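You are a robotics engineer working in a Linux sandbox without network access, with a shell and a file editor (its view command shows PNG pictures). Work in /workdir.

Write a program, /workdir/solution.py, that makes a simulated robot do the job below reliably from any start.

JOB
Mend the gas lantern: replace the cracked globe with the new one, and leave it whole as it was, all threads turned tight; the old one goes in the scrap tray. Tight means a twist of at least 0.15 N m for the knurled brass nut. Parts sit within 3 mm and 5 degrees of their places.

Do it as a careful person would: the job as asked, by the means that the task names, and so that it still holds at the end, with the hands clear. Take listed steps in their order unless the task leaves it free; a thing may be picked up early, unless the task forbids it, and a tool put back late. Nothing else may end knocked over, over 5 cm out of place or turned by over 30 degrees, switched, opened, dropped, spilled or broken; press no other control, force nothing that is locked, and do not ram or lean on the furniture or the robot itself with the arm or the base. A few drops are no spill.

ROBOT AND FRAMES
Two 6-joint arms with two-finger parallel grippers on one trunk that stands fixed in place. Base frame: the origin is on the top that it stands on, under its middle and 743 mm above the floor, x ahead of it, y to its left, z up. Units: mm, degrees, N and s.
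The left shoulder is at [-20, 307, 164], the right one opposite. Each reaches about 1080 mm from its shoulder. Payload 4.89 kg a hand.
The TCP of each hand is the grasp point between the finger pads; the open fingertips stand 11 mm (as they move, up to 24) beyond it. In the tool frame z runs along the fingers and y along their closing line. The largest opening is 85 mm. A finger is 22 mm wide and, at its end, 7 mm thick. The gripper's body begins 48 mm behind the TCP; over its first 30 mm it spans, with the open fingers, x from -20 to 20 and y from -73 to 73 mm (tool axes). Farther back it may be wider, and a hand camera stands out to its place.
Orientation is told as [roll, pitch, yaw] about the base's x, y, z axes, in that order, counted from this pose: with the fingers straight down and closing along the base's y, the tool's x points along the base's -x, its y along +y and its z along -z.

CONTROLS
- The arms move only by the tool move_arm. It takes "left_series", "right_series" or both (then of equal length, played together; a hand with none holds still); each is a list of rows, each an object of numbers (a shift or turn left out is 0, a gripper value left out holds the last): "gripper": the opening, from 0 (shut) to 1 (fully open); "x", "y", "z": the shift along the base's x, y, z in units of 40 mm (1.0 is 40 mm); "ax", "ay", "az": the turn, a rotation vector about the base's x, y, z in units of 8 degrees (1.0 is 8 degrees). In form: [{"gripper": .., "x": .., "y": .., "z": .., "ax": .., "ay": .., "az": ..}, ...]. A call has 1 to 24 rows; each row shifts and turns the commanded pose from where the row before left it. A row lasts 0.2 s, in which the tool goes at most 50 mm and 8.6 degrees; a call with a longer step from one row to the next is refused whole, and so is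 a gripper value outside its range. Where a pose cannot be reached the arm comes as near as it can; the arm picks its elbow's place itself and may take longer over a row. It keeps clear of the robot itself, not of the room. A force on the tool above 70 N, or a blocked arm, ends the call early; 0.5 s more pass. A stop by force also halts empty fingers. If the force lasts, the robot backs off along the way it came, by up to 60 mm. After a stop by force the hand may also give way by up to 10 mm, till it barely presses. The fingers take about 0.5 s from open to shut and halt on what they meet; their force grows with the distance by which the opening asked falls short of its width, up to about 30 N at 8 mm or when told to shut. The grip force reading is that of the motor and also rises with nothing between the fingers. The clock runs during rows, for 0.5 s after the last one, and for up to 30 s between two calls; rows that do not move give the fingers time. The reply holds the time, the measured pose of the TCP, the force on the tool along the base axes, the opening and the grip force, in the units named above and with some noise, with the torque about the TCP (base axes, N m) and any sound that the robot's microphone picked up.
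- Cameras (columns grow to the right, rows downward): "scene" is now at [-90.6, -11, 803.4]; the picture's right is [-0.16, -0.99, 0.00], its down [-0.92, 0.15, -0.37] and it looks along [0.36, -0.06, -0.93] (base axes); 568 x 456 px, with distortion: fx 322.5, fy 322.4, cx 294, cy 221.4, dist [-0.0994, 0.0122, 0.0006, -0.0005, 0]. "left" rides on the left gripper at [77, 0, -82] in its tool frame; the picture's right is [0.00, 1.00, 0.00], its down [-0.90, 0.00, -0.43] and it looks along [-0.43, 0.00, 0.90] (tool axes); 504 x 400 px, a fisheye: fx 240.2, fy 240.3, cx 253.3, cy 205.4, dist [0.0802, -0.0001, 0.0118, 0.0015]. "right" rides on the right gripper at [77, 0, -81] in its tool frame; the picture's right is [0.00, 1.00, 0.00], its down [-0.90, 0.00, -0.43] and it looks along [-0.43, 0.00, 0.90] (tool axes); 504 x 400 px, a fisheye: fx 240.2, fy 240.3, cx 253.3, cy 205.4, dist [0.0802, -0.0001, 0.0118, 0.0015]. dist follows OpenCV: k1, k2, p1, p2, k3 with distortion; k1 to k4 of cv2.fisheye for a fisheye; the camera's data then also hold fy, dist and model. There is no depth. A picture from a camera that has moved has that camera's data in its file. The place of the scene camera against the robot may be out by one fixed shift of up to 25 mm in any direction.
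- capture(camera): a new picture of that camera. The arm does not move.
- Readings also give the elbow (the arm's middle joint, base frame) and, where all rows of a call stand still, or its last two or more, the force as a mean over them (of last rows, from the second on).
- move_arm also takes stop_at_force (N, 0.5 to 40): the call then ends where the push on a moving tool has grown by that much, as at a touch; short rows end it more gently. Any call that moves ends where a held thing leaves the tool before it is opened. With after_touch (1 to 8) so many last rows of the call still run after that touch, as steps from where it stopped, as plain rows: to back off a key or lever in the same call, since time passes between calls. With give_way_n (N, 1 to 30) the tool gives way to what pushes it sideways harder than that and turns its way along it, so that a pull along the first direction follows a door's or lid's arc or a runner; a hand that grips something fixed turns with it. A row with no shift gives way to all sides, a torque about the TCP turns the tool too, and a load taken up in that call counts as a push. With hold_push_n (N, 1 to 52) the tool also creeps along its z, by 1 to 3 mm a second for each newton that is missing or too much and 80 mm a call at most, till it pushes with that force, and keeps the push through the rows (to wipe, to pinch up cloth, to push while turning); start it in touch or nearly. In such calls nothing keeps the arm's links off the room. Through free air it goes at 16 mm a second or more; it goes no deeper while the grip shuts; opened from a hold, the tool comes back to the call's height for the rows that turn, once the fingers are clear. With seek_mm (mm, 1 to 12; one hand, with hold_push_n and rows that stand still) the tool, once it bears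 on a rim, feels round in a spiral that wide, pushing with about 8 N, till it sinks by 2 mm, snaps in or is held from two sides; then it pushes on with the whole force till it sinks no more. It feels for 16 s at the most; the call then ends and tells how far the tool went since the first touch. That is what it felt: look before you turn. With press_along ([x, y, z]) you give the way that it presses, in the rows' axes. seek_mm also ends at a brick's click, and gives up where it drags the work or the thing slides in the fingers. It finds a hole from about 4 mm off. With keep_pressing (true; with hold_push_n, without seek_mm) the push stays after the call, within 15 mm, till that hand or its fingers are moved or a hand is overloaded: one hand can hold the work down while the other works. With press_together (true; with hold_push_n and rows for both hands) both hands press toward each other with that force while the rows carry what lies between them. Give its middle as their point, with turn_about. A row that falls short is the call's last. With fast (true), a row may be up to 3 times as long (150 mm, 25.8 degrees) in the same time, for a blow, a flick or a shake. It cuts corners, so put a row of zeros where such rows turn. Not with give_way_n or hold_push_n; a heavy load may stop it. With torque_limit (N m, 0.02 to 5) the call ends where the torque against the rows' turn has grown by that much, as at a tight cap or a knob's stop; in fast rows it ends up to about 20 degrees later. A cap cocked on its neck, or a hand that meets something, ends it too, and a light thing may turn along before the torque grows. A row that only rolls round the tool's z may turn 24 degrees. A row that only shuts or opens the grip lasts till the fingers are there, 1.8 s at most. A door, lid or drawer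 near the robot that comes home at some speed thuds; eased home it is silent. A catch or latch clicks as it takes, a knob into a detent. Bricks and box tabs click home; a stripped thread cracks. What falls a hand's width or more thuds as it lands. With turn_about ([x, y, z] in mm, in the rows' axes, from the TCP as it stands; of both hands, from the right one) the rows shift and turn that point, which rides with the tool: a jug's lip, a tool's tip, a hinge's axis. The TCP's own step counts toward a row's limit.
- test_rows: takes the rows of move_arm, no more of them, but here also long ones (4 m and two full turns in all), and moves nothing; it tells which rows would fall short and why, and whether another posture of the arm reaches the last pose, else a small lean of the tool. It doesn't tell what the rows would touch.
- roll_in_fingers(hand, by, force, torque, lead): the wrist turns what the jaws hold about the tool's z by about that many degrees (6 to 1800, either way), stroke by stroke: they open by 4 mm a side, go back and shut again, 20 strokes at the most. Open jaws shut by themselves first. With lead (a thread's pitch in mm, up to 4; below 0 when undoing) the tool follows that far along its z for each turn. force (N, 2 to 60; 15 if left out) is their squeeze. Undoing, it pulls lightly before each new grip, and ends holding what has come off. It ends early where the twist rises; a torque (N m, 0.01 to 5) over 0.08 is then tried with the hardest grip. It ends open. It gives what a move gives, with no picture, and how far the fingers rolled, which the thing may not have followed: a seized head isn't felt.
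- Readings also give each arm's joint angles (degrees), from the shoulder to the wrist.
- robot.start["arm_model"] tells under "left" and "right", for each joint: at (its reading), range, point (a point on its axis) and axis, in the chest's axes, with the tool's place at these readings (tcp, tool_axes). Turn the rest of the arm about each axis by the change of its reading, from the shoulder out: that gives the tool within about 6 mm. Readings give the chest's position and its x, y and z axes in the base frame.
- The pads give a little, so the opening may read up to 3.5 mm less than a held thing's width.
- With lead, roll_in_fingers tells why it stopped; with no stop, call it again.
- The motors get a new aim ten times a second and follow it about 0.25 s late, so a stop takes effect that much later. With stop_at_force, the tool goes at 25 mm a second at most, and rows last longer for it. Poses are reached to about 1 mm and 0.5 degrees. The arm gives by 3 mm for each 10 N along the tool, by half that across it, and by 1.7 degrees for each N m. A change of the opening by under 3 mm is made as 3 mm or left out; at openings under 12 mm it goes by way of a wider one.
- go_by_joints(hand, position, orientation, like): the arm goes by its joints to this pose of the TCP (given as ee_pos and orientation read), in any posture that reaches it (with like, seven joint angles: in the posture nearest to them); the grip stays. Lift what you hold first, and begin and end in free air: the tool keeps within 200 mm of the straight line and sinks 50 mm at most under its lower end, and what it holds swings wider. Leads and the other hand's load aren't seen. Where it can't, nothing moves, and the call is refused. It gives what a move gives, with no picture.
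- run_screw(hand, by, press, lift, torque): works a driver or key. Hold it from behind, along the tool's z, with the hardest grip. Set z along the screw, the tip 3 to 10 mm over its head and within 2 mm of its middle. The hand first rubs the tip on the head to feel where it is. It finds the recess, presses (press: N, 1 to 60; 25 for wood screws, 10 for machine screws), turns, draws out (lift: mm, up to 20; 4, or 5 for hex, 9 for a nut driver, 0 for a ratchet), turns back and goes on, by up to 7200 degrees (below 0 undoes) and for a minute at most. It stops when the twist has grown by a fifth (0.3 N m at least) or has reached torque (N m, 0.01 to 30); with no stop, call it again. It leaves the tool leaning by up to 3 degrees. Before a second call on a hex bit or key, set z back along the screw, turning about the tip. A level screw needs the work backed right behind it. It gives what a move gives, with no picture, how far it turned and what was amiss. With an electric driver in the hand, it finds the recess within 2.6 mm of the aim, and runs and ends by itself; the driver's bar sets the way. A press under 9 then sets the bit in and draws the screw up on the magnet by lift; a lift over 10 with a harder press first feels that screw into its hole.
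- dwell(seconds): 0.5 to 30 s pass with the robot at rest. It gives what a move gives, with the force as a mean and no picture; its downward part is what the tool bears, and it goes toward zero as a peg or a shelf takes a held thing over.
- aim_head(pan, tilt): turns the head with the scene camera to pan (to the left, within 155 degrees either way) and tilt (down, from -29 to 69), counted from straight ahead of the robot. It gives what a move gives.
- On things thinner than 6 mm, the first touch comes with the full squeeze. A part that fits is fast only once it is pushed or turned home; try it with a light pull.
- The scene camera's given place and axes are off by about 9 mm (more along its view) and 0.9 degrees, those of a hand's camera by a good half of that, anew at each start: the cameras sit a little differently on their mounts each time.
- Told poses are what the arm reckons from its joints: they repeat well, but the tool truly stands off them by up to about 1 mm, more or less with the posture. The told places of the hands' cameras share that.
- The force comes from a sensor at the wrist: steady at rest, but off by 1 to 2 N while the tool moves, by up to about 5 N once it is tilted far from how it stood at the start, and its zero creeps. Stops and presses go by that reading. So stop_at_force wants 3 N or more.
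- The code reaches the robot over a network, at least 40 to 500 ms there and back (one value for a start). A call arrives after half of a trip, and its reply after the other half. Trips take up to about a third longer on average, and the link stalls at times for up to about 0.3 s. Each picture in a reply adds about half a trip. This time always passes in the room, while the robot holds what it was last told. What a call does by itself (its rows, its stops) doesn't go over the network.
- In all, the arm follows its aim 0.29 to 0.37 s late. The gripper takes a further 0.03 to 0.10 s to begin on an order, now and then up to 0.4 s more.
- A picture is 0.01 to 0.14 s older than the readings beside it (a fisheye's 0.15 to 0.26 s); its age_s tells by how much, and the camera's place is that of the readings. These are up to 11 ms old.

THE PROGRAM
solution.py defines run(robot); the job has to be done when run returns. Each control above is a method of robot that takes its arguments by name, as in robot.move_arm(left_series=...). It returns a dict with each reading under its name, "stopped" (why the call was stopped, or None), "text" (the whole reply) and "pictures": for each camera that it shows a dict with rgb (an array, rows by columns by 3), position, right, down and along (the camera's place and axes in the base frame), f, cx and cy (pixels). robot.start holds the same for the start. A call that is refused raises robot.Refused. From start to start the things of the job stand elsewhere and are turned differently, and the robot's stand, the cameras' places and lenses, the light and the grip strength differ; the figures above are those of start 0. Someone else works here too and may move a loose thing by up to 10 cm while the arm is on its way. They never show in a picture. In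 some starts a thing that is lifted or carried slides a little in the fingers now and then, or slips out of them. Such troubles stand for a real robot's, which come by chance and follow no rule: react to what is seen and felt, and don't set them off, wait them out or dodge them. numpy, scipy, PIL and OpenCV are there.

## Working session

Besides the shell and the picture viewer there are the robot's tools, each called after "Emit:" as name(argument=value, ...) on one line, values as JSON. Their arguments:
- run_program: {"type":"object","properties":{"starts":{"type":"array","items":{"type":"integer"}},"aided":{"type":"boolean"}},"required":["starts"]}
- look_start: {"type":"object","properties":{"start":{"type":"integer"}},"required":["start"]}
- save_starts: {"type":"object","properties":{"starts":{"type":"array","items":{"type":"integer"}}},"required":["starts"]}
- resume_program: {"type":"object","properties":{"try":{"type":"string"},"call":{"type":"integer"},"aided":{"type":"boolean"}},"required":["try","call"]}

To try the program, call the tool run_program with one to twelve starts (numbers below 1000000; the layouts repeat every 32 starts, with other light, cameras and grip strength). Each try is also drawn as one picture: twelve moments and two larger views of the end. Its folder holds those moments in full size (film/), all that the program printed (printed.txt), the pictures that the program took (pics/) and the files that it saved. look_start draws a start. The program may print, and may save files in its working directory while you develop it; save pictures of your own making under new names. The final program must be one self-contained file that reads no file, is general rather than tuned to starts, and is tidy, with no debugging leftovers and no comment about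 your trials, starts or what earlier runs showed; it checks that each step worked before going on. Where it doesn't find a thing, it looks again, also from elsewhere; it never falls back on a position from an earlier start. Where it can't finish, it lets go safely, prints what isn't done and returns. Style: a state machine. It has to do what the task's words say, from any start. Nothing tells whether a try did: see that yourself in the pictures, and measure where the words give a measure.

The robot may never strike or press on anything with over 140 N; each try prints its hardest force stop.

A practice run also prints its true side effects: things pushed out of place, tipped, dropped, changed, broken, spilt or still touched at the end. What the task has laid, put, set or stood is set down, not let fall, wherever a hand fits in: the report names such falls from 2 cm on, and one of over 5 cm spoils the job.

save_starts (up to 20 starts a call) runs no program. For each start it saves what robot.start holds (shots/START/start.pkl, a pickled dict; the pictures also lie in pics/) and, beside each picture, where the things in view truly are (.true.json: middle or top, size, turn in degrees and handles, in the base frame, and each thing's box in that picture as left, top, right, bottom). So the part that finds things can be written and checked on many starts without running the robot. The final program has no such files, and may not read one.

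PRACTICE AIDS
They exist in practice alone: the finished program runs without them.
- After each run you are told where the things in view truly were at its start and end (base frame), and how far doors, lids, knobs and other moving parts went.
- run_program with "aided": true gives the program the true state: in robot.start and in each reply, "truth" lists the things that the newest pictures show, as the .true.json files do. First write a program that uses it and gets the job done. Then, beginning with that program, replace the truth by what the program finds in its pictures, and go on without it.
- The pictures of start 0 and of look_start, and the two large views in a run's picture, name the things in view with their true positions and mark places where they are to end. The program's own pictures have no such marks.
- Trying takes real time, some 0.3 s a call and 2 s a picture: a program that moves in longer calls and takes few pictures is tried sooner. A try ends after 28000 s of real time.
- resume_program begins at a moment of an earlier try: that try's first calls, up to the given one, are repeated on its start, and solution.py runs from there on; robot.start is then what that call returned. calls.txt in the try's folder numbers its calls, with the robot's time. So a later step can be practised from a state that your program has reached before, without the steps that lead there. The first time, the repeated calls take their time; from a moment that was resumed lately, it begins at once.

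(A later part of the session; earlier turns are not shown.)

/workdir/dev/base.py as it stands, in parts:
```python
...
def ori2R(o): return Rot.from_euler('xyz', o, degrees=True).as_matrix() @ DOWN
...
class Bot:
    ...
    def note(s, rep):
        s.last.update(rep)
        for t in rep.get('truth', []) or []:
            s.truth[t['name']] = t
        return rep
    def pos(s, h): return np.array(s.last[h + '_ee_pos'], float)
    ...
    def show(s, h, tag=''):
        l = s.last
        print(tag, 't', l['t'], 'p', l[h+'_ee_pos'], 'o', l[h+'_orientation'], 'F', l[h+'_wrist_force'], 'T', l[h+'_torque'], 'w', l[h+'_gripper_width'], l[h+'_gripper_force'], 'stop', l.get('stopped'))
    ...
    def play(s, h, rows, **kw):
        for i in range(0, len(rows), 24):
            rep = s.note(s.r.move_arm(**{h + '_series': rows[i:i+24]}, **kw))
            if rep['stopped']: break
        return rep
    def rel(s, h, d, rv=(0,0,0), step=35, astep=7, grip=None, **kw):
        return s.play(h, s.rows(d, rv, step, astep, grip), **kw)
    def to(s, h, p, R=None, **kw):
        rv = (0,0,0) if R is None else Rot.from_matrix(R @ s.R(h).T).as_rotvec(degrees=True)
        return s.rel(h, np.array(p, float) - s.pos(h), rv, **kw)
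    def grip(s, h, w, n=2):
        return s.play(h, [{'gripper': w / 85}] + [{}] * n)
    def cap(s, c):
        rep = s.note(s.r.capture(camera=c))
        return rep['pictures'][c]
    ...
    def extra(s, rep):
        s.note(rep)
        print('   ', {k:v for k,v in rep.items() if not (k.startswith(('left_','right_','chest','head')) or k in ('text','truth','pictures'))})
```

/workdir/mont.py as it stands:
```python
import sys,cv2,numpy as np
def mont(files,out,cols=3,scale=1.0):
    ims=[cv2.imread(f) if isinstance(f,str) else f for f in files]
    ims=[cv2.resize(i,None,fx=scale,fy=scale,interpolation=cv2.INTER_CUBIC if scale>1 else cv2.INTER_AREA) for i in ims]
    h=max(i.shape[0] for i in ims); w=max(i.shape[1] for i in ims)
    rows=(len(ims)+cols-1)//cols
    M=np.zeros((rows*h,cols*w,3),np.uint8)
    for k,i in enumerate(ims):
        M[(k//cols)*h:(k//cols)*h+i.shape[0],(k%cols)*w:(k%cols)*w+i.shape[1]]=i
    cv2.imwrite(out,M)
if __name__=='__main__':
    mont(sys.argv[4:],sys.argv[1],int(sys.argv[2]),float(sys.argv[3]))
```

```bash
cd /workdir; cut -c1-400 $(ls -d runs/* | tail -1)/printed.txt
```

```text
 t 7.7 p [300.4, -20.2, 379.1] o [0.1, 0.4, 135.2] F [-0.6, 0.0, -0.3] T [0.01, -0.1, -0.01] w 85.3 0.0 stop None
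 t 9.6 p [150.6, -11.0, 268.6] o [0.0, 0.4, 135.1] F [0.5, -0.1, 0.2] T [0.03, 0.05, 0.01] w 85.3 0.1 stop None
 t 13.2 p [151.2, -10.9, 228.1] o [0.1, 0.3, 135.1] F [0.1, 0.4, 0.5] T [-0.06, 0.02, 0.0] w 45.1 0.1 stop None
 t 14.3 p [151.2, -11.0, 228.3] o [0.1, 0.3, 135.1] F [-0.1, 0.4, 0.5] T [-0.04, -0.02, 0.0] w 45.1 0.1 stop None
grip t 16.3 p [151.4, -10.8, 228.4] o [0.0, 0.3, 135.1] F [0.9, 1.1, 0.4] T [-0.02, -0.03, 0.0] w 27.9 24.1 stop None
   truth gas lantern tank [151.0, -11.0, 106.0] 156.0 0
   truth knurled brass nut [151.0, -11.0, 210.0] 156.0 0
   truth lantern hood [151.0, -11.0, 180.0] 156.0 0
open t 18.5 p [151.4, -10.8, 228.4] o [0.0, 0.3, 135.1] F [-0.1, 0.3, 0.1] T [-0.05, -0.01, 0.0] w 39.9 0.1 stop None
    {'stopped': None, 't': 37.8, 'fingers rolled': -180.0, 'strokes': 2}
roll t 37.8 p [151.1, -12.9, 227.9] o [0.1, 0.0, -165.5] F [-0.2, 0.5, -0.1] T [-0.06, -0.04, -0.01] w 42.0 0.0 stop None
   truth gas lantern tank [151.0, -13.0, 106.0] -39.0 0
   truth knurled brass nut [151.0, -13.0, 210.0] -34.0 0
   truth lantern hood [151.0, -14.0, 180.0] -40.0 0
    {'stopped': None, 't': 68.1, 'fingers rolled': -180.0, 'strokes': 3}
roll t 68.1 p [151.1, -13.2, 228.3] o [-0.1, -0.3, -165.4] F [-0.2, 0.6, -0.1] T [-0.09, -0.04, 0.0] w 42.0 0.1 stop None
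   truth gas lantern tank [151.0, -13.0, 106.0] 133.0 0
   truth knurled brass nut [151.0, -13.0, 210.0] 139.0 0
   truth lantern hood [151.0, -13.0, 180.0] 130.0 0
    {'stopped': None, 't': 99.2, 'fingers rolled': -180.0, 'strokes': 3}
roll t 99.2 p [151.4, -13.4, 229.2] o [0.1, -0.4, -165.4] F [0.1, 0.2, 0.3] T [-0.02, 0.0, 0.0] w 42.4 0.1 stop None
   truth gas lantern tank [150.0, -14.0, 106.0] -97.0 0
   truth knurled brass nut [150.0, -14.0, 210.0] -57.0 0
   truth lantern hood [150.0, -14.0, 180.0] -100.0 0
    {'stopped': None, 't': 128.3, 'fingers rolled': -180.0, 'strokes': 3}
roll t 128.3 p [150.7, -14.2, 229.2] o [0.4, -0.2, -165.3] F [-0.2, 0.8, 0.6] T [-0.1, -0.06, -0.01] w 41.2 0.0 stop None
   truth gas lantern tank [150.0, -15.0, 106.0] -96.0 0
   truth knurled brass nut [150.0, -15.0, 211.0] 122.0 0
   truth lantern hood [150.0, -15.0, 180.0] -99.0 0
    {'stopped': None, 't': 157.3, 'fingers rolled': -180.0, 'strokes': 3}
roll t 157.3 p [150.5, -14.4, 229.6] o [0.1, 0.2, -165.1] F [0.6, 0.2, 0.2] T [-0.04, 0.06, -0.03] w 41.2 0.2 stop None
   truth gas lantern tank [150.0, -15.0, 106.0] -96.0 0
   truth knurled brass nut [150.0, -15.0, 211.0] -58.0 0
   truth lantern hood [150.0, -15.0, 180.0] -99.0 0
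    {'stopped': None, 't': 186.1, 'fingers rolled': -180.0, 'strokes': 3}
roll t 186.1 p [150.4, -14.5, 230.1] o [-0.1, 0.4, -165.2] F [-0.3, 0.3, 0.3] T [-0.05, -0.04, -0.02] w 41.6 0.1 stop None
   truth gas lantern tank [150.0, -15.0, 106.0] -96.0 0
   truth knurled brass nut [150.0, -15.0, 212.0] 121.0 0
   truth lantern hood [150.0, -15.0, 180.0] -99.0 0
    {'stopped': None, 't': 215.9, 'fingers rolled': -180.0, 'strokes': 3}
roll t 215.9 p [150.5, -14.6, 230.6] o [-0.5, 0.4, -165.4] F [0.2, 0.8, 0.2] T [-0.1, 0.03, 0.0] w 41.6 0.1 stop None
   truth gas lantern tank [150.0, -15.0, 106.0] -96.0 0
   truth knurled brass nut [150.0, -15.0, 212.0] -59.0 0
   truth lantern hood [149.0, -15.0, 180.0] -99.0 0
    {'stopped': None, 't': 245.9, 'fingers rolled': -180.0, 'strokes': 3}
roll t 245.9 p [150.5, -14.4, 231.0] o [-0.4, 0.1, -165.6] F [-0.3, 0.3, 0.3] T [-0.03, -0.07, 0.0] w 41.6 0.0 stop None
   truth gas lantern tank [150.0, -15.0, 106.0] -96.0 0
   truth knurled brass nut [150.0, -15.0, 213.0] 120.0 0
   truth lantern hood [149.0, -15.0, 180.0] -99.0 0
```

```bash
cd /workdir; cat > dev/e1.py <<'E'
def run(robot):
    t0=time.time()
    b = Bot(robot)
    L = np.array(b.truth['knurled brass nut']['centre']); L[2]=b.truth['gas lantern tank']['foot_top_z'][0]
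    h='right'
    def st(tag):
        l=b.last; T=b.truth
        print(tag,l['t'],l[h+'_ee_pos'],l[h+'_orientation'][2],'F',l[h+'_wrist_force'],'Tz',l[h+'_torque'][2],'w',l[h+'_gripper_width'],l['stopped'],'| tank',T['gas lantern tank']['centre'][:2],T['gas lantern tank']['yaw'],'nut',T['knurled brass nut']['centre'][2],T['knurled brass nut']['yaw'],'hood',T['lantern hood']['yaw'], [ (k,v) for k,v in l.items() if 'sound' in k or 'hear' in k])
    b.rel('left',(-50,350,50))
    b.to(h,(300,-20,380),ori2R((0,0,-60))); b.show(h)
    b.to(h,L+(0,0,270),grip=45); b.cap(h)
    b.to(h,L+(0,0,230),step=10); print(b.last['right_joint angles'])
    b.grip(h,0,4); st('grip')
    r=b.play(h,[{}]*6,hold_push_n=15,keep_pressing=True); st('push'); b.extra(r)
    for i in range(12):
        b.play(h,[{'az':5/8},{},{},{}]); st('turn')
    for i in range(14):
        b.play(h,[{'az':-5/8},{},{},{}]); st('back')
    for i in range(3):
        r=robot.dwell(seconds=2); b.note(r); st('dwell')
    b.play(h,[{'az':10/8}]*10); st('turn')
    b.rel(h,(0,0,4)); st('ease')
    b.play(h,[{'az':20/8}]*10); st('turn')
    print('real',time.time()-t0)
    for i in range(10):
        b.grip(h,40,1)
        b.play(h,[{'az':-23/8}]*12)
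        b.grip(h,0,2); st('grip')
        b.play(h,[{'az':23/8,'z':23/360/40}]*12); st('turn')
        z=b.pos(h)[2]
        b.play(h,[{'z':1/40},{},{},{}]); st('pull')
        f=b.last[h+'_wrist_force'][2]
        b.play(h,[{'z':-1/40}])
        if f>-1.2: break
    b.rel(h,(0,0,4),step=2); st('up')
    print('real',time.time()-t0)
E
cat dev/base.py dev/e1.py > solution.py
```

```text
(no output)
```

Emit:
run_program(starts=[1], aided=true)

```text
start 1: the program ran to its end; ended at 156 s after 82 calls; force stops 0; side effects: lantern nut is still touched; picture: runs/006_start1/film.png
truly, at the start (base frame, mm): gas lantern tank middle [151.0, -11.0, 106.0], turned 156.0 degrees; new globe middle [267.0, -309.0, 40.0], turned 149.0 degrees; lantern hood middle [151.0, -11.0, 180.0], turned 156.0 degrees; knurled brass nut middle [151.0, -11.0, 210.0], turned 156.0 degrees; cracked globe middle [151.0, -11.0, 132.0], turned 156.0 degrees; lantern scrap top [174.0, 209.0, 3.0], turned 92.0 degrees
truly, at the end (base frame, mm): gas lantern tank middle [152.0, -11.0, 106.0], turned 167.0 degrees; new globe middle [267.0, -309.0, 40.0], turned 149.0 degrees; lantern hood middle [151.0, -12.0, 180.0], turned 167.0 degrees; knurled brass nut middle [152.0, -11.0, 220.0], turned -141.0 degrees; cracked globe middle [151.0, -12.0, 132.0], turned 167.0 degrees; lantern scrap top [174.0, 209.0, 3.0], turned 92.0 degrees; scrap tray middle [174.0, 209.0, 13.0], turned 92.0 degrees; lantern leaflet middle [-213.0, -164.0, 132.0], turned 103.0 degrees; spare globe board middle [259.0, -350.0, 2.0], turned 92.0 degrees
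hood 158.0 []
turn 90.2 [151.4, -10.7, 230.1] -129.9 F [0.9, 0.2, -2.7] Tz 0.01 w 27.5 None | tank [152.0, -11.0] 167.0 nut 213.0 -82.0 hood 167.0 []
pull 91.8 [151.2, -10.7, 230.5] -129.9 F [-0.3, 0.0, -6.0] Tz 0.0 w 27.5 None | tank [151.0, -11.0] 167.0 nut 213.0 -82.0 hood 167.0 []
grip 99.7 [151.5, -10.7, 230.7] -46.1 F [0.0, 0.3, 0.6] Tz -0.01 w 27.3 None | tank [152.0, -11.0] 167.0 nut 212.0 -82.0 hood 167.0 []
turn 103.7 [151.9, -10.7, 231.4] -130.1 F [0.0, 0.6, -0.5] Tz 0.01 w 27.3 None | tank [152.0, -11.0] 167.0 nut 213.0 -166.0 hood 167.0 []
pull 105.3 [151.9, -10.7, 231.4] -130.2 F [0.2, 0.5, -3.7] Tz -0.01 w 27.3 None | tank [152.0, -11.0] 167.0 nut 213.0 -166.0 hood 167.0 []
grip 113.2 [151.8, -11.1, 232.1] -46.0 F [-0.4, -0.2, 0.6] Tz 0.0 w 27.5 None | tank [152.0, -11.0] 167.0 nut 213.0 -166.0 hood 167.0 []
turn 116.3 [151.6, -11.1, 232.8] -129.9 F [0.2, 0.0, 0.7] Tz -0.02 w 27.5 None | tank [152.0, -11.0] 167.0 nut 214.0 110.0 hood 167.0 []
pull 117.9 [151.6, -11.1, 232.8] -130.0 F [0.4, 0.4, -2.5] Tz 0.03 w 27.5 None | tank [152.0, -11.0] 167.0 nut 214.0 110.0 hood 167.0 []
grip 124.9 [151.8, -10.9, 233.2] -46.2 F [0.9, 1.0, 0.1] Tz -0.02 w 27.5 None | tank [152.0, -11.0] 167.0 nut 214.0 110.0 hood 167.0 []
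turn 128.1 [151.4, -10.9, 233.9] -129.9 F [0.3, 0.3, -0.2] Tz -0.02 w 27.5 None | tank [152.0, -11.0] 167.0 nut 215.0 26.0 hood 167.0 []
pull 129.6 [151.4, -10.9, 233.9] -129.9 F [0.4, 0.7, -3.1] Tz 0.01 w 27.5 None | tank [152.0, -11.0] 167.0 nut 215.0 26.0 hood 167.0 []
grip 136.9 [151.9, -10.7, 234.5] -46.1 F [0.0, -0.1, 0.8] Tz -0.01 w 27.5 None | tank [152.0, -11.0] 167.0 nut 215.0 26.0 hood 167.0 []
turn 140.1 [151.6, -11.1, 235.3] -129.9 F [0.1, 0.1, 0.1] Tz -0.05 w 27.5 None | tank [152.0, -11.0] 167.0 nut 215.0 -58.0 hood 167.0 []
pull 141.6 [151.6, -11.1, 235.4] -130.1 F [0.2, 0.5, -3.1] Tz -0.04 w 27.5 None | tank [152.0, -11.0] 167.0 nut 215.0 -58.0 hood 167.0 []
grip 148.7 [151.8, -10.9, 235.9] -46.2 F [0.3, 0.6, 0.8] Tz 0.0 w 27.5 None | tank [152.0, -11.0] 167.0 nut 215.0 -58.0 hood 167.0 []
turn 151.8 [151.7, -10.9, 236.6] -130.1 F [0.4, 0.9, 0.0] Tz -0.02 w 27.5 None | tank [152.0, -11.0] 167.0 nut 216.0 -141.0 hood 167.0 []
pull 153.4 [151.7, -10.8, 237.5] -130.1 F [-0.1, 0.4, -0.8] Tz -0.02 w 27.5 None | tank [152.0, -11.0] 167.0 nut 217.0 -141.0 hood 167.0 []
up 155.5 [151.6, -10.8, 240.5] -130.1 F [0.1, 0.6, -0.7] Tz 0.0 w 27.5 None | tank [152.0, -11.0] 167.0 nut 220.0 -141.0 hood 167.0 []
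real 286.47848200798035
```

```bash
cd /workdir; cut -c1-400 $(ls -d runs/* | tail -1)/printed.txt | head -38
```

```text
 t 5.7 p [299.8, -19.9, 380.3] o [0.2, 0.0, -60.2] F [0.4, 0.2, 0.0] T [-0.01, 0.04, 0.01] w 85.3 0.0 stop None
[58.7, -10.8, 0.0, 117.1, 106.5, 89.9, 118.8]
grip 11.4 [151.3, -10.9, 229.7] -60.1 F [-1.9, -0.9, 1.0] Tz 0.01 w 27.3 None | tank [151.0, -11.0] 156.0 nut 210.0 156.0 hood 156.0 []
push 13.3 [151.1, -11.1, 229.5] -60.1 F [-3.4, -3.9, 15.4] Tz -0.01 w 27.3 None | tank [151.0, -11.0] 156.0 nut 210.0 156.0 hood 156.0 []
    {'stopped': None, 't': 13.3, "right joints allow a turn about the tool's z of": [50.0, -290.0]}
turn 14.9 [151.8, -11.2, 229.4] -55.4 F [-0.5, -2.9, 12.2] Tz -0.17 w 27.3 None | tank [151.0, -11.0] 157.0 nut 210.0 160.0 hood 157.0 []
turn 16.5 [152.0, -11.0, 229.3] -50.2 F [-2.4, -3.2, 13.0] Tz -0.14 w 27.3 None | tank [152.0, -11.0] 157.0 nut 210.0 165.0 hood 157.0 []
turn 18.0 [152.1, -11.0, 229.3] -45.3 F [-1.9, -3.1, 12.8] Tz -0.12 w 27.3 None | tank [152.0, -11.0] 157.0 nut 210.0 170.0 hood 157.0 []
turn 19.6 [152.1, -11.0, 229.3] -40.1 F [-2.3, -2.9, 13.2] Tz -0.1 w 27.3 None | tank [152.0, -11.0] 157.0 nut 210.0 175.0 hood 157.0 []
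turn 21.1 [152.1, -10.9, 229.3] -35.1 F [1.0, -2.7, 12.2] Tz -0.06 w 27.3 None | tank [152.0, -11.0] 157.0 nut 210.0 180.0 hood 157.0 []
turn 22.7 [152.2, -10.8, 229.3] -30.1 F [0.5, -3.4, 12.9] Tz -0.03 w 27.3 None | tank [152.0, -11.0] 157.0 nut 210.0 -175.0 hood 157.0 []
turn 24.3 [152.2, -10.7, 229.3] -24.9 F [0.7, -3.0, 12.7] Tz -0.01 w 27.3 None | tank [152.0, -11.0] 157.0 nut 210.0 -170.0 hood 157.0 []
turn 25.9 [152.2, -10.7, 229.4] -19.9 F [-2.0, -2.9, 12.9] Tz -0.03 w 27.3 None | tank [152.0, -11.0] 157.0 nut 210.0 -165.0 hood 157.0 []
turn 27.4 [152.1, -10.7, 229.5] -15.1 F [0.8, -3.3, 13.0] Tz -0.02 w 27.3 None | tank [152.0, -10.0] 157.0 nut 210.0 -160.0 hood 157.0 []
turn 29.0 [152.1, -10.6, 229.5] -10.2 F [0.6, -3.2, 12.6] Tz -0.04 w 27.3 None | tank [152.0, -10.0] 157.0 nut 210.0 -155.0 hood 157.0 []
turn 30.5 [152.2, -10.5, 229.4] -5.2 F [0.2, -3.3, 12.7] Tz -0.02 w 27.3 None | tank [152.0, -10.0] 157.0 nut 210.0 -150.0 hood 157.0 []
turn 32.1 [152.1, -10.6, 229.4] -0.2 F [1.1, -0.1, 12.0] Tz -0.02 w 27.3 None | tank [152.0, -10.0] 157.0 nut 210.0 -145.0 hood 157.0 []
back 33.6 [152.1, -10.6, 229.4] -4.8 F [1.3, -0.3, 12.1] Tz 0.0 w 27.3 None | tank [152.0, -10.0] 157.0 nut 210.0 -150.0 hood 157.0 []
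back 35.2 [152.1, -10.6, 229.4] -10.0 F [0.9, -0.3, 11.6] Tz 0.03 w 27.3 None | tank [152.0, -10.0] 157.0 nut 210.0 -155.0 hood 157.0 []
back 36.8 [152.2, -10.7, 229.3] -14.9 F [-1.7, 0.0, 12.1] Tz 0.03 w 27.3 None | tank [152.0, -10.0] 157.0 nut 210.0 -160.0 hood 157.0 []
back 38.3 [152.1, -10.7, 229.2] -19.9 F [1.3, -0.4, 11.9] Tz 0.02 w 27.3 None | tank [152.0, -10.0] 157.0 nut 210.0 -165.0 hood 157.0 []
back 39.9 [152.1, -10.6, 229.2] -24.9 F [0.8, -3.7, 12.2] Tz 0.01 w 27.3 None | tank [152.0, -10.0] 157.0 nut 210.0 -170.0 hood 157.0 []
back 41.5 [152.0, -10.6, 229.2] -30.0 F [0.6, -3.5, 12.9] Tz 0.02 w 27.3 None | tank [152.0, -10.0] 157.0 nut 210.0 -175.0 hood 157.0 []
back 43.0 [152.0, -10.6, 229.1] -35.0 F [0.8, -3.6, 12.5] Tz 0.05 w 27.3 None | tank [152.0, -10.0] 157.0 nut 210.0 -180.0 hood 157.0 []
back 44.6 [152.1, -10.6, 229.1] -39.8 F [-2.8, -3.2, 12.8] Tz 0.05 w 27.3 None | tank [152.0, -10.0] 157.0 nut 210.0 176.0 hood 157.0 []
back 46.2 [152.0, -10.6, 229.1] -44.9 F [-2.5, -2.9, 12.7] Tz 0.1 w 27.3 None | tank [152.0, -10.0] 157.0 nut 210.0 171.0 hood 157.0 []
back 47.7 [152.0, -10.6, 229.0] -49.6 F [-2.2, -2.8, 12.9] Tz 0.13 w 27.3 None | tank [152.0, -10.0] 157.0 nut 210.0 166.0 hood 157.0 []
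back 49.3 [152.0, -10.6, 229.0] -54.5 F [-1.6, -0.1, 12.1] Tz 0.19 w 27.3 None | tank [152.0, -10.0] 157.0 nut 210.0 162.0 hood 157.0 []
back 50.8 [151.9, -10.5, 229.0] -59.4 F [-2.5, -3.0, 12.3] Tz 0.19 w 27.3 None | tank [152.0, -10.0] 157.0 nut 210.0 157.0 hood 157.0 []
back 52.4 [152.3, -10.3, 228.5] -64.4 F [-0.7, 0.3, 11.5] Tz 0.3 w 27.5 None | tank [152.0, -10.0] 154.0 nut 210.0 153.0 hood 154.0 []
back 54.0 [151.8, -10.3, 228.4] -69.4 F [-0.8, 1.1, 9.0] Tz 0.29 w 27.5 None | tank [152.0, -10.0] 149.0 nut 210.0 149.0 hood 149.0 []
dwell 56.6 [151.9, -10.3, 228.4] -69.6 F [-1.1, 1.0, 9.3] Tz 0.17 w 27.5 None | tank [152.0, -10.0] 149.0 nut 210.0 149.0 hood 149.0 []
dwell 59.2 [151.9, -10.3, 228.4] -69.8 F [-1.1, 1.0, 9.3] Tz 0.09 w 27.5 None | tank [152.0, -10.0] 149.0 nut 210.0 149.0 hood 149.0 []
dwell 61.9 [151.9, -10.3, 228.3] -69.8 F [-1.2, 0.9, 9.2] Tz 0.09 w 27.5 None | tank [152.0, -10.0] 149.0 nut 210.0 149.0 hood 149.0 []
turn 64.7 [152.4, -9.4, 228.5] 30.0 F [-1.5, 0.9, 9.3] Tz -0.03 w 27.3 None | tank [152.0, -10.0] 149.0 nut 210.0 -114.0 hood 149.0 []
ease 65.6 [152.3, -9.5, 228.5] 30.0 F [0.3, 3.1, 0.3] Tz -0.01 w 27.3 None | tank [152.0, -10.0] 149.0 nut 210.0 -114.0 hood 149.0 []
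turn 68.4 [151.2, -11.4, 229.0] -129.8 F [-0.2, -2.3, 2.8] Tz -0.01 w 27.3 None | tank [152.0, -11.0] 151.0 nut 211.0 86.0 hood 151.0 []
real 150.14720463752747
```

```bash
cd /workdir; cat > dev/e1.py <<'E'
def run(robot):
    t0=time.time()
    b = Bot(robot)
    def P(n):
        t=b.truth[n]; return np.array([*t.get('centre',t.get('top'))[:2], z0])
    z0=b.truth['gas lantern tank']['foot_top_z'][0]; L=P('gas lantern tank')
    h='right'
    def st(tag,*names):
        l=b.last; T=b.truth
        print(tag,l['t'],l[h+'_ee_pos'],l[h+'_orientation'],'F',l[h+'_wrist_force'],'w',l[h+'_gripper_width'],l['stopped'] or '',*[(n[-5:],t['centre'],t['yaw'],t['tilt']) for n,t in T.items() if any(k in n for k in names)])
    b.rel('left',(-50,350,50))
    b.to(h,(300,-20,380),ori2R((0,0,-100))); st('a')
    for d in [(0,0,0),(1,0,0),(1,0,0),(-1,0,0),(-1,0,0),(0,1,0),(0,1,0),(0,-2,0),(0,0,-1),(0,0,-1),(0,0,-5),(0,0,7)]:
        b.rel(h,d); st(str(d))
    b.play(h,[{}]*5); st('wait')
    print('real',time.time()-t0)
    b.to(h,L+(0,0,260),grip=45)
    b.to(h,L+(0,0,230),step=10)
    b.grip(h,0,1); st('grip')
    b.play(h,[{}]*4+[{'az':10/8}]*5,hold_push_n=15); st('push','tank','nut')
    b.play(h,[{'z':4/40},{},{}]); st('ease')
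    b.play(h,[{'az':23/8,'z':23/360/40}]*11); st('turn','tank','nut')
    for i in range(9):
        b.play(h,[{'gripper':38/85}]+[{'az':-23.5/8}]*13+[{},{'gripper':0}])
        b.play(h,[{'az':23.5/8,'z':23.5/360/40}]*13+[{},{'z':1.2/40},{},{}]); st('turn','tank','nut')
        if b.last[h+'_wrist_force'][2]>-1.4: break
        b.play(h,[{'z':-1.2/40}])
    b.rel(h,(0,0,30),step=5); st('up'); b.cap(h)
    print('real',time.time()-t0)
    b.rel(h,(0,0,0),(0,0,-110),astep=20)
    N=np.array([250,-130,z0]); H=np.array([140,-150,z0])
    b.to(h,N+(0,0,270),ori2R((0,0,90)))
    b.to(h,N+(0,0,45)); st('low')
    b.rel(h,(0,0,-25),step=2,stop_at_force=4); st('touch','nut')
    b.grip(h,60,1); b.rel(h,(0,0,50)); b.cap(h); st('left','nut')
    b.to(h,N+(0,0,280)); b.to(h,P('lantern hood')+(0,0,270)); b.cap(h)
    b.to(h,P('lantern hood')+(0,0,205),step=15); b.grip(h,0,2); st('hood','hood'); b.cap(h)
    b.rel(h,(0,0,10),step=3); st('lift','hood','tank'); b.rel(h,(0,0,65),step=10); st('lift','hood','tank'); b.cap(h)
    b.to(h,H+(0,0,280)); b.to(h,H+(0,0,60));  b.rel(h,(0,0,-25),step=2,stop_at_force=4); st('touch','hood')
    b.grip(h,80,1); b.rel(h,(0,0,50)); b.cap(h); st('left','hood')
    b.to(h,H+(0,0,280)); b.to(h,P('cracked globe')+(0,0,260)); b.cap(h)
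    b.to(h,P('cracked globe')+(0,0,200),step=15); b.cap(h)
    b.to(h,P('cracked globe')+(0,0,160),step=2,stop_at_force=3);  st('down','tank'); b.cap(h)
    b.to(h,P('cracked globe')+(0,0,171),step=5);
    print('real',time.time()-t0)
E
cat dev/base.py dev/e1.py > solution.py
```

```text
(no output)
```

Emit:
run_program(starts=[1], aided=true)

```text
start 1: the program ran to its end; ended at 152 s after 73 calls; force stops 0; side effects: none; picture: runs/007_start1/film.png
truly, at the start (base frame, mm): gas lantern tank middle [151.0, -11.0, 106.0], turned 156.0 degrees; new globe middle [267.0, -309.0, 40.0], turned 149.0 degrees; lantern hood middle [151.0, -11.0, 180.0], turned 156.0 degrees; knurled brass nut middle [151.0, -11.0, 210.0], turned 156.0 degrees; cracked globe middle [151.0, -11.0, 132.0], turned 156.0 degrees; lantern scrap top [174.0, 209.0, 3.0], turned 92.0 degrees
truly, at the end (base frame, mm): gas lantern tank middle [151.0, -11.0, 106.0], turned 162.0 degrees; new globe middle [267.0, -309.0, 40.0], turned 149.0 degrees; lantern hood middle [141.0, -150.0, 20.0], turned 162.0 degrees; knurled brass nut middle [249.0, -130.0, 8.0], turned -39.0 degrees; cracked globe middle [151.0, -11.0, 132.0], turned 162.0 degrees; lantern scrap top [174.0, 209.0, 3.0], turned 92.0 degrees; scrap tray middle [174.0, 209.0, 13.0], turned 92.0 degrees; spare globe board middle [259.0, -350.0, 2.0], turned 92.0 degrees; lantern leaflet middle [-213.0, -164.0, 132.0], turned 103.0 degrees
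-2.8] w 27.9  (' tank', [151.0, -11.0, 106.0], 162.0, 0) ('s nut', [151.0, -11.0, 213.0], -68.0, 0)
turn 72.2 [151.2, -10.9, 232.8] [0.1, 0.1, -156.9] F [0.5, 0.8, -3.1] w 27.3  (' tank', [151.0, -11.0, 106.0], 162.0, 0) ('s nut', [151.0, -11.0, 214.0], -123.0, 0)
turn 83.9 [151.6, -10.9, 235.1] [0.0, -0.1, -157.2] F [0.2, 0.6, -3.2] w 27.9  (' tank', [151.0, -11.0, 106.0], 162.0, 0) ('s nut', [151.0, -11.0, 215.0], -177.0, 0)
turn 93.7 [151.3, -11.0, 235.5] [0.0, 0.1, -156.9] F [0.5, 0.5, -3.7] w 27.5  (' tank', [151.0, -11.0, 106.0], 162.0, 0) ('s nut', [151.0, -11.0, 216.0], 129.0, 0)
turn 105.3 [151.3, -10.9, 238.3] [0.3, 0.1, -157.2] F [0.1, 0.4, -0.4] w 27.9  (' tank', [151.0, -11.0, 106.0], 162.0, 0) ('s nut', [151.0, -11.0, 217.0], 74.0, 0)
up 107.3 [151.1, -11.1, 268.7] [0.3, 0.1, -157.2] F [-0.1, 0.2, -0.3] w 27.9 
real 170.6606409549713
low 113.4 [249.2, -130.4, 44.2] [-0.2, 0.1, 90.0] F [-0.1, 0.3, -0.4] w 27.9 
touch 116.1 [249.3, -130.4, 29.2] [-0.2, 0.1, 90.0] F [-0.2, 0.3, 0.5] w 27.9 stopped in row 10 (right hand): the force on the tool changed by as much as was asked; the commanded pose now lies on the row's line, as far along as the tool got ('s nut', [249.0, -130.0, 8.0], -39.0, 0)
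left 118.6 [249.6, -130.0, 79.5] [-0.3, 0.1, 90.0] F [0.0, 0.3, 0.3] w 60.1  ('s nut', [249.0, -130.0, 8.0], -39.0, 0)
hood 126.2 [151.6, -12.8, 203.6] [-0.2, 0.1, 90.0] F [0.0, 0.4, 0.7] w 35.9  (' hood', [151.0, -12.0, 180.0], 162.0, 0)
lift 128.0 [151.4, -12.9, 213.7] [-0.2, 0.1, 90.0] F [0.4, 0.0, -0.5] w 35.9  (' tank', [151.0, -11.0, 106.0], 162.0, 0) (' hood', [151.0, -12.0, 190.0], 162.0, 0)
lift 130.1 [151.5, -12.3, 278.2] [-0.2, 0.1, 90.0] F [-0.2, 0.0, -0.6] w 35.9  (' tank', [151.0, -11.0, 106.0], 162.0, 0) (' hood', [151.0, -12.0, 254.0], 162.0, 0)
touch 136.9 [140.6, -150.3, 43.6] [-0.2, 0.1, 90.0] F [0.1, 0.2, -0.2] w 35.9 stopped in row 11 (right hand): the force on the tool changed by as much as was asked; the commanded pose now lies on the row's line, as far along as the tool got (' hood', [141.0, -150.0, 20.0], 162.0, 0)
left 139.7 [140.5, -150.2, 93.4] [-0.3, 0.0, 90.0] F [0.3, 0.6, 0.0] w 80.4  (' hood', [141.0, -150.0, 20.0], 162.0, 0)
down 150.5 [150.7, -11.4, 165.5] [-0.2, 0.1, 90.0] F [-0.3, 0.5, 0.8] w 80.4 stopped in row 20 (right hand): the force on the tool changed by as much as was asked; the commanded pose now lies on the row's line, as far along as the tool got (' tank', [151.0, -11.0, 106.0], 162.0, 0)
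real 232.62876653671265
```

```bash
cd /workdir; d=$(ls -d runs/* | tail -1); cut -c1-300 $d/printed.txt | head -24; python3 mont.py tmp/m1.png 3 1.1 $(ls $d/pics/*right.png | tail -9); tail -1 $d/calls.txt
```

```text
a 6.9 [299.7, -19.6, 380.8] [0.1, 0.1, -99.9] F [0.0, 0.4, 0.1] w 85.3 
(0, 0, 0) 7.8 [300.0, -19.7, 380.9] [0.1, 0.2, -99.9] F [0.1, 0.0, 0.1] w 85.3 
(1, 0, 0) 8.8 [301.2, -19.7, 380.6] [0.1, 0.2, -99.9] F [0.3, -0.1, -0.3] w 85.3 
(1, 0, 0) 9.8 [302.2, -19.9, 380.7] [0.1, 0.2, -99.9] F [0.0, 0.2, 0.1] w 85.3 
(-1, 0, 0) 10.7 [301.2, -19.8, 380.6] [0.2, 0.2, -99.9] F [0.0, 0.0, 0.0] w 85.3 
(-1, 0, 0) 11.7 [300.4, -19.8, 380.6] [0.2, 0.2, -99.9] F [-0.1, 0.0, 0.0] w 85.3 
(0, 1, 0) 12.7 [300.4, -19.8, 380.6] [0.1, 0.2, -99.9] F [-0.1, 0.1, 0.0] w 85.3 
(0, 1, 0) 13.6 [299.4, -18.3, 380.5] [0.2, 0.2, -99.9] F [-0.1, -0.1, -0.4] w 85.3 
(0, -2, 0) 14.6 [300.0, -20.3, 380.6] [0.1, 0.2, -99.9] F [0.0, 0.5, 0.4] w 85.3 
(0, 0, -1) 15.5 [300.1, -20.3, 379.5] [0.1, 0.2, -99.9] F [0.0, 0.6, 0.0] w 85.3 
(0, 0, -1) 16.5 [300.0, -20.3, 378.6] [0.1, 0.2, -99.9] F [0.3, 0.5, 0.1] w 85.3 
(0, 0, -5) 17.4 [300.0, -20.4, 373.8] [0.1, 0.2, -99.9] F [0.1, 0.4, 0.2] w 85.3 
(0, 0, 7) 18.4 [300.2, -20.5, 380.1] [0.1, 0.2, -99.9] F [0.3, 0.3, -0.2] w 85.3 
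wait 20.2 [300.2, -20.5, 380.2] [0.1, 0.2, -99.9] F [0.5, 0.6, 0.0] w 85.3 
real 16.471641778945923
grip 25.2 [151.2, -10.8, 229.7] [0.1, 0.2, -99.9] F [-2.6, 1.0, 1.1] w 27.5 
push 27.8 [150.7, -10.6, 229.0] [0.1, 0.5, -50.3] F [-5.3, 0.7, 15.1] w 27.5  (' tank', [151.0, -11.0, 106.0], 156.0, 0) ('s nut', [151.0, -11.0, 210.0], -158.0, 0)
ease 29.1 [150.9, -10.5, 229.1] [0.0, 0.4, -50.3] F [-3.8, -0.1, 6.2] w 27.5 
turn 32.1 [151.2, -10.4, 229.4] [0.1, 0.2, -157.3] F [-1.6, 0.3, 3.7] w 27.5  (' tank', [151.0, -11.0, 106.0], 156.0, 0) ('s nut', [151.0, -11.0, 211.0], 95.0, 0)
turn 41.0 [151.2, -10.4, 229.0] [0.2, 0.0, -157.2] F [0.1, 0.9, -3.0] w 27.9  (' tank', [151.0, -11.0, 106.0], 156.0, 0) ('s nut', [151.0, -11.0, 212.0], 40.0, 0)
turn 51.7 [151.7, -11.3, 231.6] [0.2, 0.2, -157.1] F [1.2, -0.8, -2.8] w 27.5  (' tank', [152.0, -12.0, 106.0], 159.0, 0) ('s nut', [152.0, -11.0, 213.0], -14.0, 0)
turn 61.6 [151.5, -10.8, 232.9] [0.0, 0.2, -157.0] F [0.3, 0.7, -2.8] w 27.9  (' tank', [151.0, -11.0, 106.0], 162.0, 0) ('s nut', [151.0, -11.0, 213.0], -68.0, 0)
turn 72.2 [151.2, -10.9, 232.8] [0.1, 0.1, -156.9] F [0.5, 0.8, -3.1] w 27.3  (' tank', [151.0, -11.0, 106.0], 162.0, 0) ('s nut', [151.0, -11.0, 214.0], -123.0, 0)
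turn 83.9 [151.6, -10.9, 235.1] [0.0, -0.1, -157.2] F [0.2, 0.6, -3.2] w 27.9  (' tank', [151.0, -11.0, 106.0], 162.0, 0) ('s nut', [151.0, -11.0, 215.0], -177.0, 0)
73 151.7 s move_arm
```

View /workdir/tmp/m1.png

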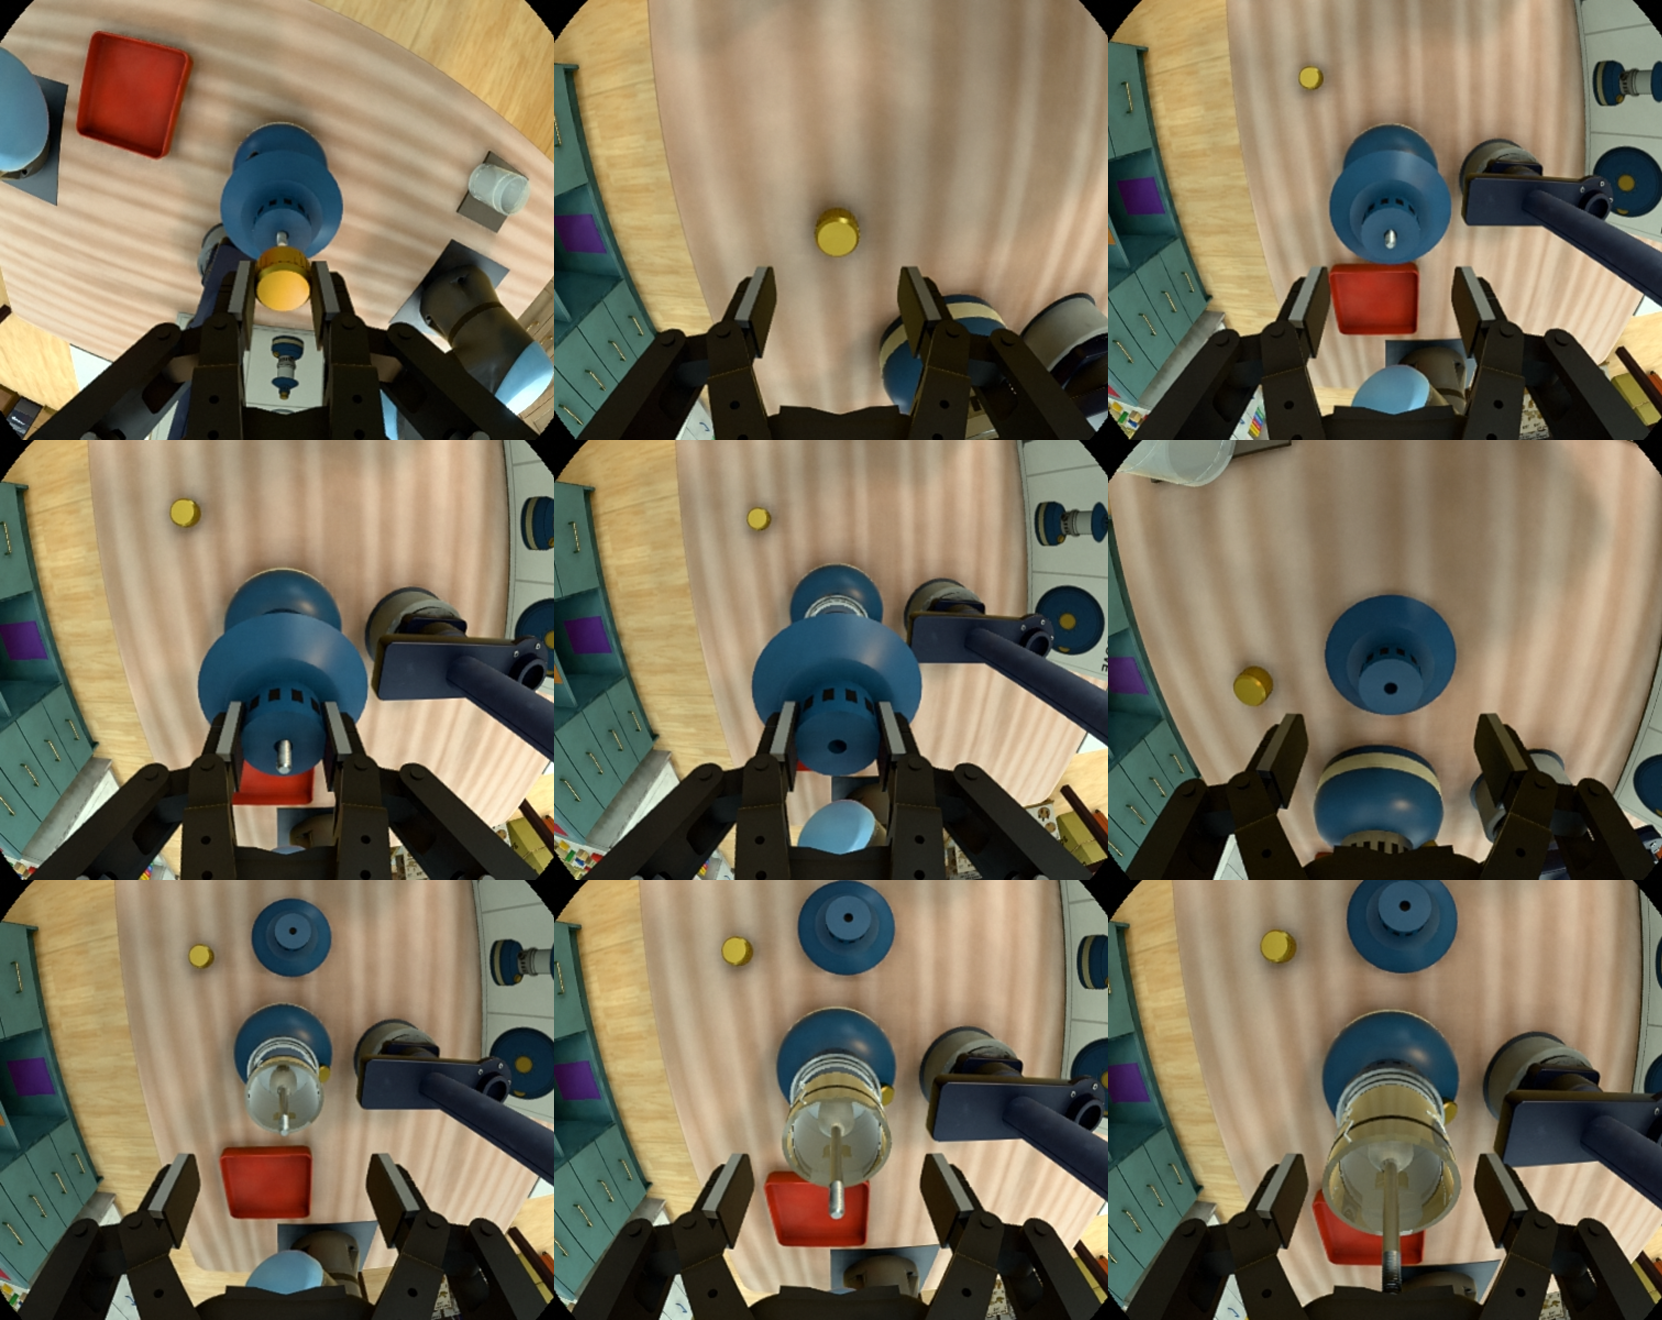

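```bash
cd /workdir; cat > dev/e1.py <<'E'
def run(robot):
    t0=time.time()
    b = Bot(robot)
    b.cap('scene')
    def P(n):
        t=b.truth[n]; return np.array([*t.get('centre',t.get('top'))[:2], z0])
    z0=b.truth['gas lantern tank']['foot_top_z'][0]; L=P('gas lantern tank')
    h='right'
    def st(tag,*names):
        l=b.last; T=b.truth
        print(tag,l['t'],l[h+'_ee_pos'],l[h+'_orientation'][2],'F',l[h+'_wrist_force'],l[h+'_torque'][2],'w',l[h+'_gripper_width'],(l['stopped'] or '')[:60],*[(n[-7:],t['centre'],t['yaw'],t['tilt']) for n,t in T.items() if any(k in n for k in names)],[x for x in l['text'].split('\n') if not x.startswith(('left','right','chest','head','t:','stopped'))])
    b.grip(h,0,2); st('grip','cracked'); b.cap(h)
    b.rel(h,(0,0,20),step=4); st('lift','cracked','tank'); b.rel(h,(0,0,115),step=15); st('lift','cracked'); b.cap(h)
    T=P('lantern scrap')
    b.to(h,T+(0,0,305),ori2R((0,0,180))); b.to(h,T+(0,0,95)); st('low'); b.rel(h,(0,0,-30),step=2,stop_at_force=4); st('touch','cracked')
    b.grip(h,85,1); b.rel(h,(0,0,60)); b.cap(h); b.to(h,T+(0,0,305)); b.to(h,L+(0,0,260)); b.cap(h)
    G=P('new globe')
    b.to(h,G+(0,0,260)); b.to(h,G+(0,0,130)); st('above'); print(b.last['right_joint angles']); b.cap(h)
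    b.to(h,G+(0,0,79),step=15); b.grip(h,0,2); st('grip','new'); b.cap(h)
    b.rel(h,(0,0,230)); b.to(h,L+(0,0,305)); st('over','new'); b.cap(h)
    b.to(h,L+(0,0,195),step=10); st('over','new'); b.cap(h)
    b.rel(h,(0,0,-35),step=2,stop_at_force=4); st('touch','new','tank')
    b.grip(h,80,1); b.rel(h,(0,0,100)); b.cap(h)
    H=P('lantern hood')
    b.to(h,H+(0,0,280),ori2R((0,0,90))); b.to(h,H+(0,0,45),grip=60); b.grip(h,0,2); st('grip','hood'); b.rel(h,(0,0,240))
    b.to(h,L+(0,0,280)); b.to(h,L+(0,0,255)); st('over','hood')
    b.rel(h,(0,0,-60),step=3,stop_at_force=4); st('touch','hood','tank')
    b.grip(h,60,1); b.rel(h,(0,0,70)); 
    N=P('knurled brass nut')
    b.to(h,N+(0,0,280)); b.to(h,N+(0,0,29),grip=50); b.grip(h,0,2); st('grip','nut'); b.rel(h,(0,0,240))
    b.to(h,L+(0,0,262),ori2R((0,0,200))); st('over','nut')
    b.rel(h,(0,0,-40),step=2,stop_at_force=4); st('touch','nut','tank')
    print('real',time.time()-t0)
E
cat dev/base.py dev/e1.py > solution.py
```

```text
(no output)
```

Emit:
resume_program(try="runs/007_start1", call=73, aided=true)

```text
start 1: the program ran to its end; ended at 228 s after 45 calls; force stops 1, the hardest at 97 N; side effects: lantern old broken; lantern nut is still touched; lantern old was dropped, not set down; picture: runs/008_start1/film.png
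truly, at the start (base frame, mm): gas lantern tank middle [151.0, -11.0, 106.0], turned 156.0 degrees; new globe middle [267.0, -309.0, 40.0], turned 149.0 degrees; lantern hood middle [151.0, -11.0, 180.0], turned 156.0 degrees; knurled brass nut middle [151.0, -11.0, 210.0], turned 156.0 degrees; cracked globe middle [151.0, -11.0, 132.0], turned 156.0 degrees; lantern scrap top [174.0, 209.0, 3.0], turned 92.0 degrees
truly, at the end (base frame, mm): gas lantern tank middle [151.0, -11.0, 106.0], turned 162.0 degrees; new globe middle [267.0, -309.0, 40.0], turned 149.0 degrees; lantern hood middle [151.0, -11.0, 159.0], turned 162.0 degrees; knurled brass nut middle [151.0, -11.0, 220.0], turned 71.0 degrees; cracked globe middle [2590.0, 9359.0, -60766.0], turned -6.0 degrees; lantern scrap top [174.0, 208.0, 3.0], turned 92.0 degrees; scrap tray middle [174.0, 208.0, 13.0], turned 92.0 degrees; lantern leaflet middle [-213.0, -164.0, 132.0], turned 103.0 degrees; spare globe board middle [259.0, -350.0, 2.0], turned 92.0 degrees
7, 189.9] 90.0 F [0.4, 0.2, -1.2] -0.02 w 57.5  ('rn tank', [151.0, -11.0, 106.0], 162.0, 0) ('d globe', [151.0, -12.0, 152.0], 162.0, 0) []
lift 157.9 [150.7, -11.1, 304.9] 90.0 F [0.2, 0.7, -1.1] -0.03 w 57.5  ('d globe', [151.0, -12.0, 267.0], 162.0, 0) []
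low 162.5 [175.6, 208.6, 283.8] -179.9 F [2.2, -3.9, 2.7] -0.01 w 57.5  ['the left upper arm leant on something, up to 21 N']
touch 166.3 [175.6, 208.6, 283.8] -179.9 F [2.1, -3.8, 2.4] 0.0 w 57.5  ('d globe', [180.0, 207.0, 247.0], -106.0, 7) ['the left upper arm leant on something, up to 5 N']
above 176.9 [254.4, -274.3, 248.7] 179.3 F [0.3, 0.3, 0.7] 0.01 w 84.8  []
[4.2, -42.3, 0.0, 130.4, 87.9, 90.7, -175.1]
grip 180.5 [256.4, -276.5, 227.2] 179.3 F [-0.4, 0.5, 0.6] 0.0 w 0.0  ('w globe', [267.0, -309.0, 40.0], 149.0, 0) []
over 185.6 [151.4, -10.4, 303.2] 179.3 F [0.1, 0.0, -0.1] 0.02 w 0.0  ('w globe', [267.0, -309.0, 40.0], 149.0, 0) []
over 188.7 [152.2, -10.8, 237.8] 179.3 F [0.6, 1.0, 1.0] 0.02 w 0.0 stopped in row 11 (right hand): the force on the tool passed ('w globe', [267.0, -309.0, 40.0], 149.0, 0) ['stops so far: 1, the hardest at 97 N']
touch 190.1 [152.3, -10.7, 237.6] 179.3 F [-0.5, 0.1, 4.6] -0.01 w 0.0 stopped in row 3 (right hand): the force on the tool changed ('rn tank', [151.0, -11.0, 106.0], 162.0, 0) ('w globe', [267.0, -309.0, 40.0], 149.0, 0) ['stops so far: 1, the hardest at 97 N']
grip 201.0 [141.2, -149.6, 43.6] 89.9 F [0.0, 0.1, 0.8] 0.0 w 35.9  ('rn hood', [141.0, -149.0, 20.0], 162.0, 0) ['stops so far: 1, the hardest at 97 N']
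over 205.7 [151.7, -11.5, 254.6] 89.9 F [0.0, 0.1, 0.2] 0.01 w 35.9  ('rn hood', [151.0, -11.0, 230.0], 162.0, 0) ['stops so far: 1, the hardest at 97 N']
touch 210.5 [151.8, -10.9, 194.6] 89.9 F [0.1, 0.1, -0.2] 0.03 w 35.9  ('rn tank', [151.0, -11.0, 106.0], 162.0, 0) ('rn hood', [151.0, -10.0, 171.0], 162.0, 0) ['stops so far: 1, the hardest at 97 N']
grip 218.7 [249.0, -130.5, 27.8] 89.9 F [-0.1, 0.6, 0.8] 0.0 w 27.9  ('ass nut', [249.0, -130.0, 8.0], -39.0, 0) ['stops so far: 1, the hardest at 97 N']
over 224.8 [151.5, -10.4, 262.1] -160.2 F [0.1, 0.3, -0.1] 0.0 w 27.9  ('ass nut', [151.0, -10.0, 242.0], 71.0, 1) ['stops so far: 1, the hardest at 97 N']
touch 228.0 [151.8, -10.8, 239.8] -159.8 F [-0.1, -0.4, -0.3] 0.0 w 27.9 stopped in row 13 (right hand): the force on the tool change ('rn tank', [151.0, -11.0, 106.0], 162.0, 0) ('ass nut', [151.0, -11.0, 220.0], 71.0, 1) ['stops so far: 1, the hardest at 97 N']
real 106.84202432632446
```

```bash
cd /workdir; d=$(ls -d runs/* | tail -1); cut -c1-300 $d/printed.txt | head -4; python3 mont.py tmp/m1.png 3 1.1 $(ls $d/pics/*right.png | tail -9); tail -1 $d/calls.txt
```

```text
grip 153.5 [151.1, -10.4, 169.7] 90.0 F [0.4, 0.0, 0.0] -0.02 w 57.5  ('d globe', [151.0, -11.0, 132.0], 162.0, 0) []
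lift 155.5 [150.9, -10.7, 189.9] 90.0 F [0.4, 0.2, -1.2] -0.02 w 57.5  ('rn tank', [151.0, -11.0, 106.0], 162.0, 0) ('d globe', [151.0, -12.0, 152.0], 162.0, 0) []
lift 157.9 [150.7, -11.1, 304.9] 90.0 F [0.2, 0.7, -1.1] -0.03 w 57.5  ('d globe', [151.0, -12.0, 267.0], 162.0, 0) []
low 162.5 [175.6, 208.6, 283.8] -179.9 F [2.2, -3.9, 2.7] -0.01 w 57.5  ['the left upper arm leant on something, up to 21 N']
118 228.0 s move_arm
```

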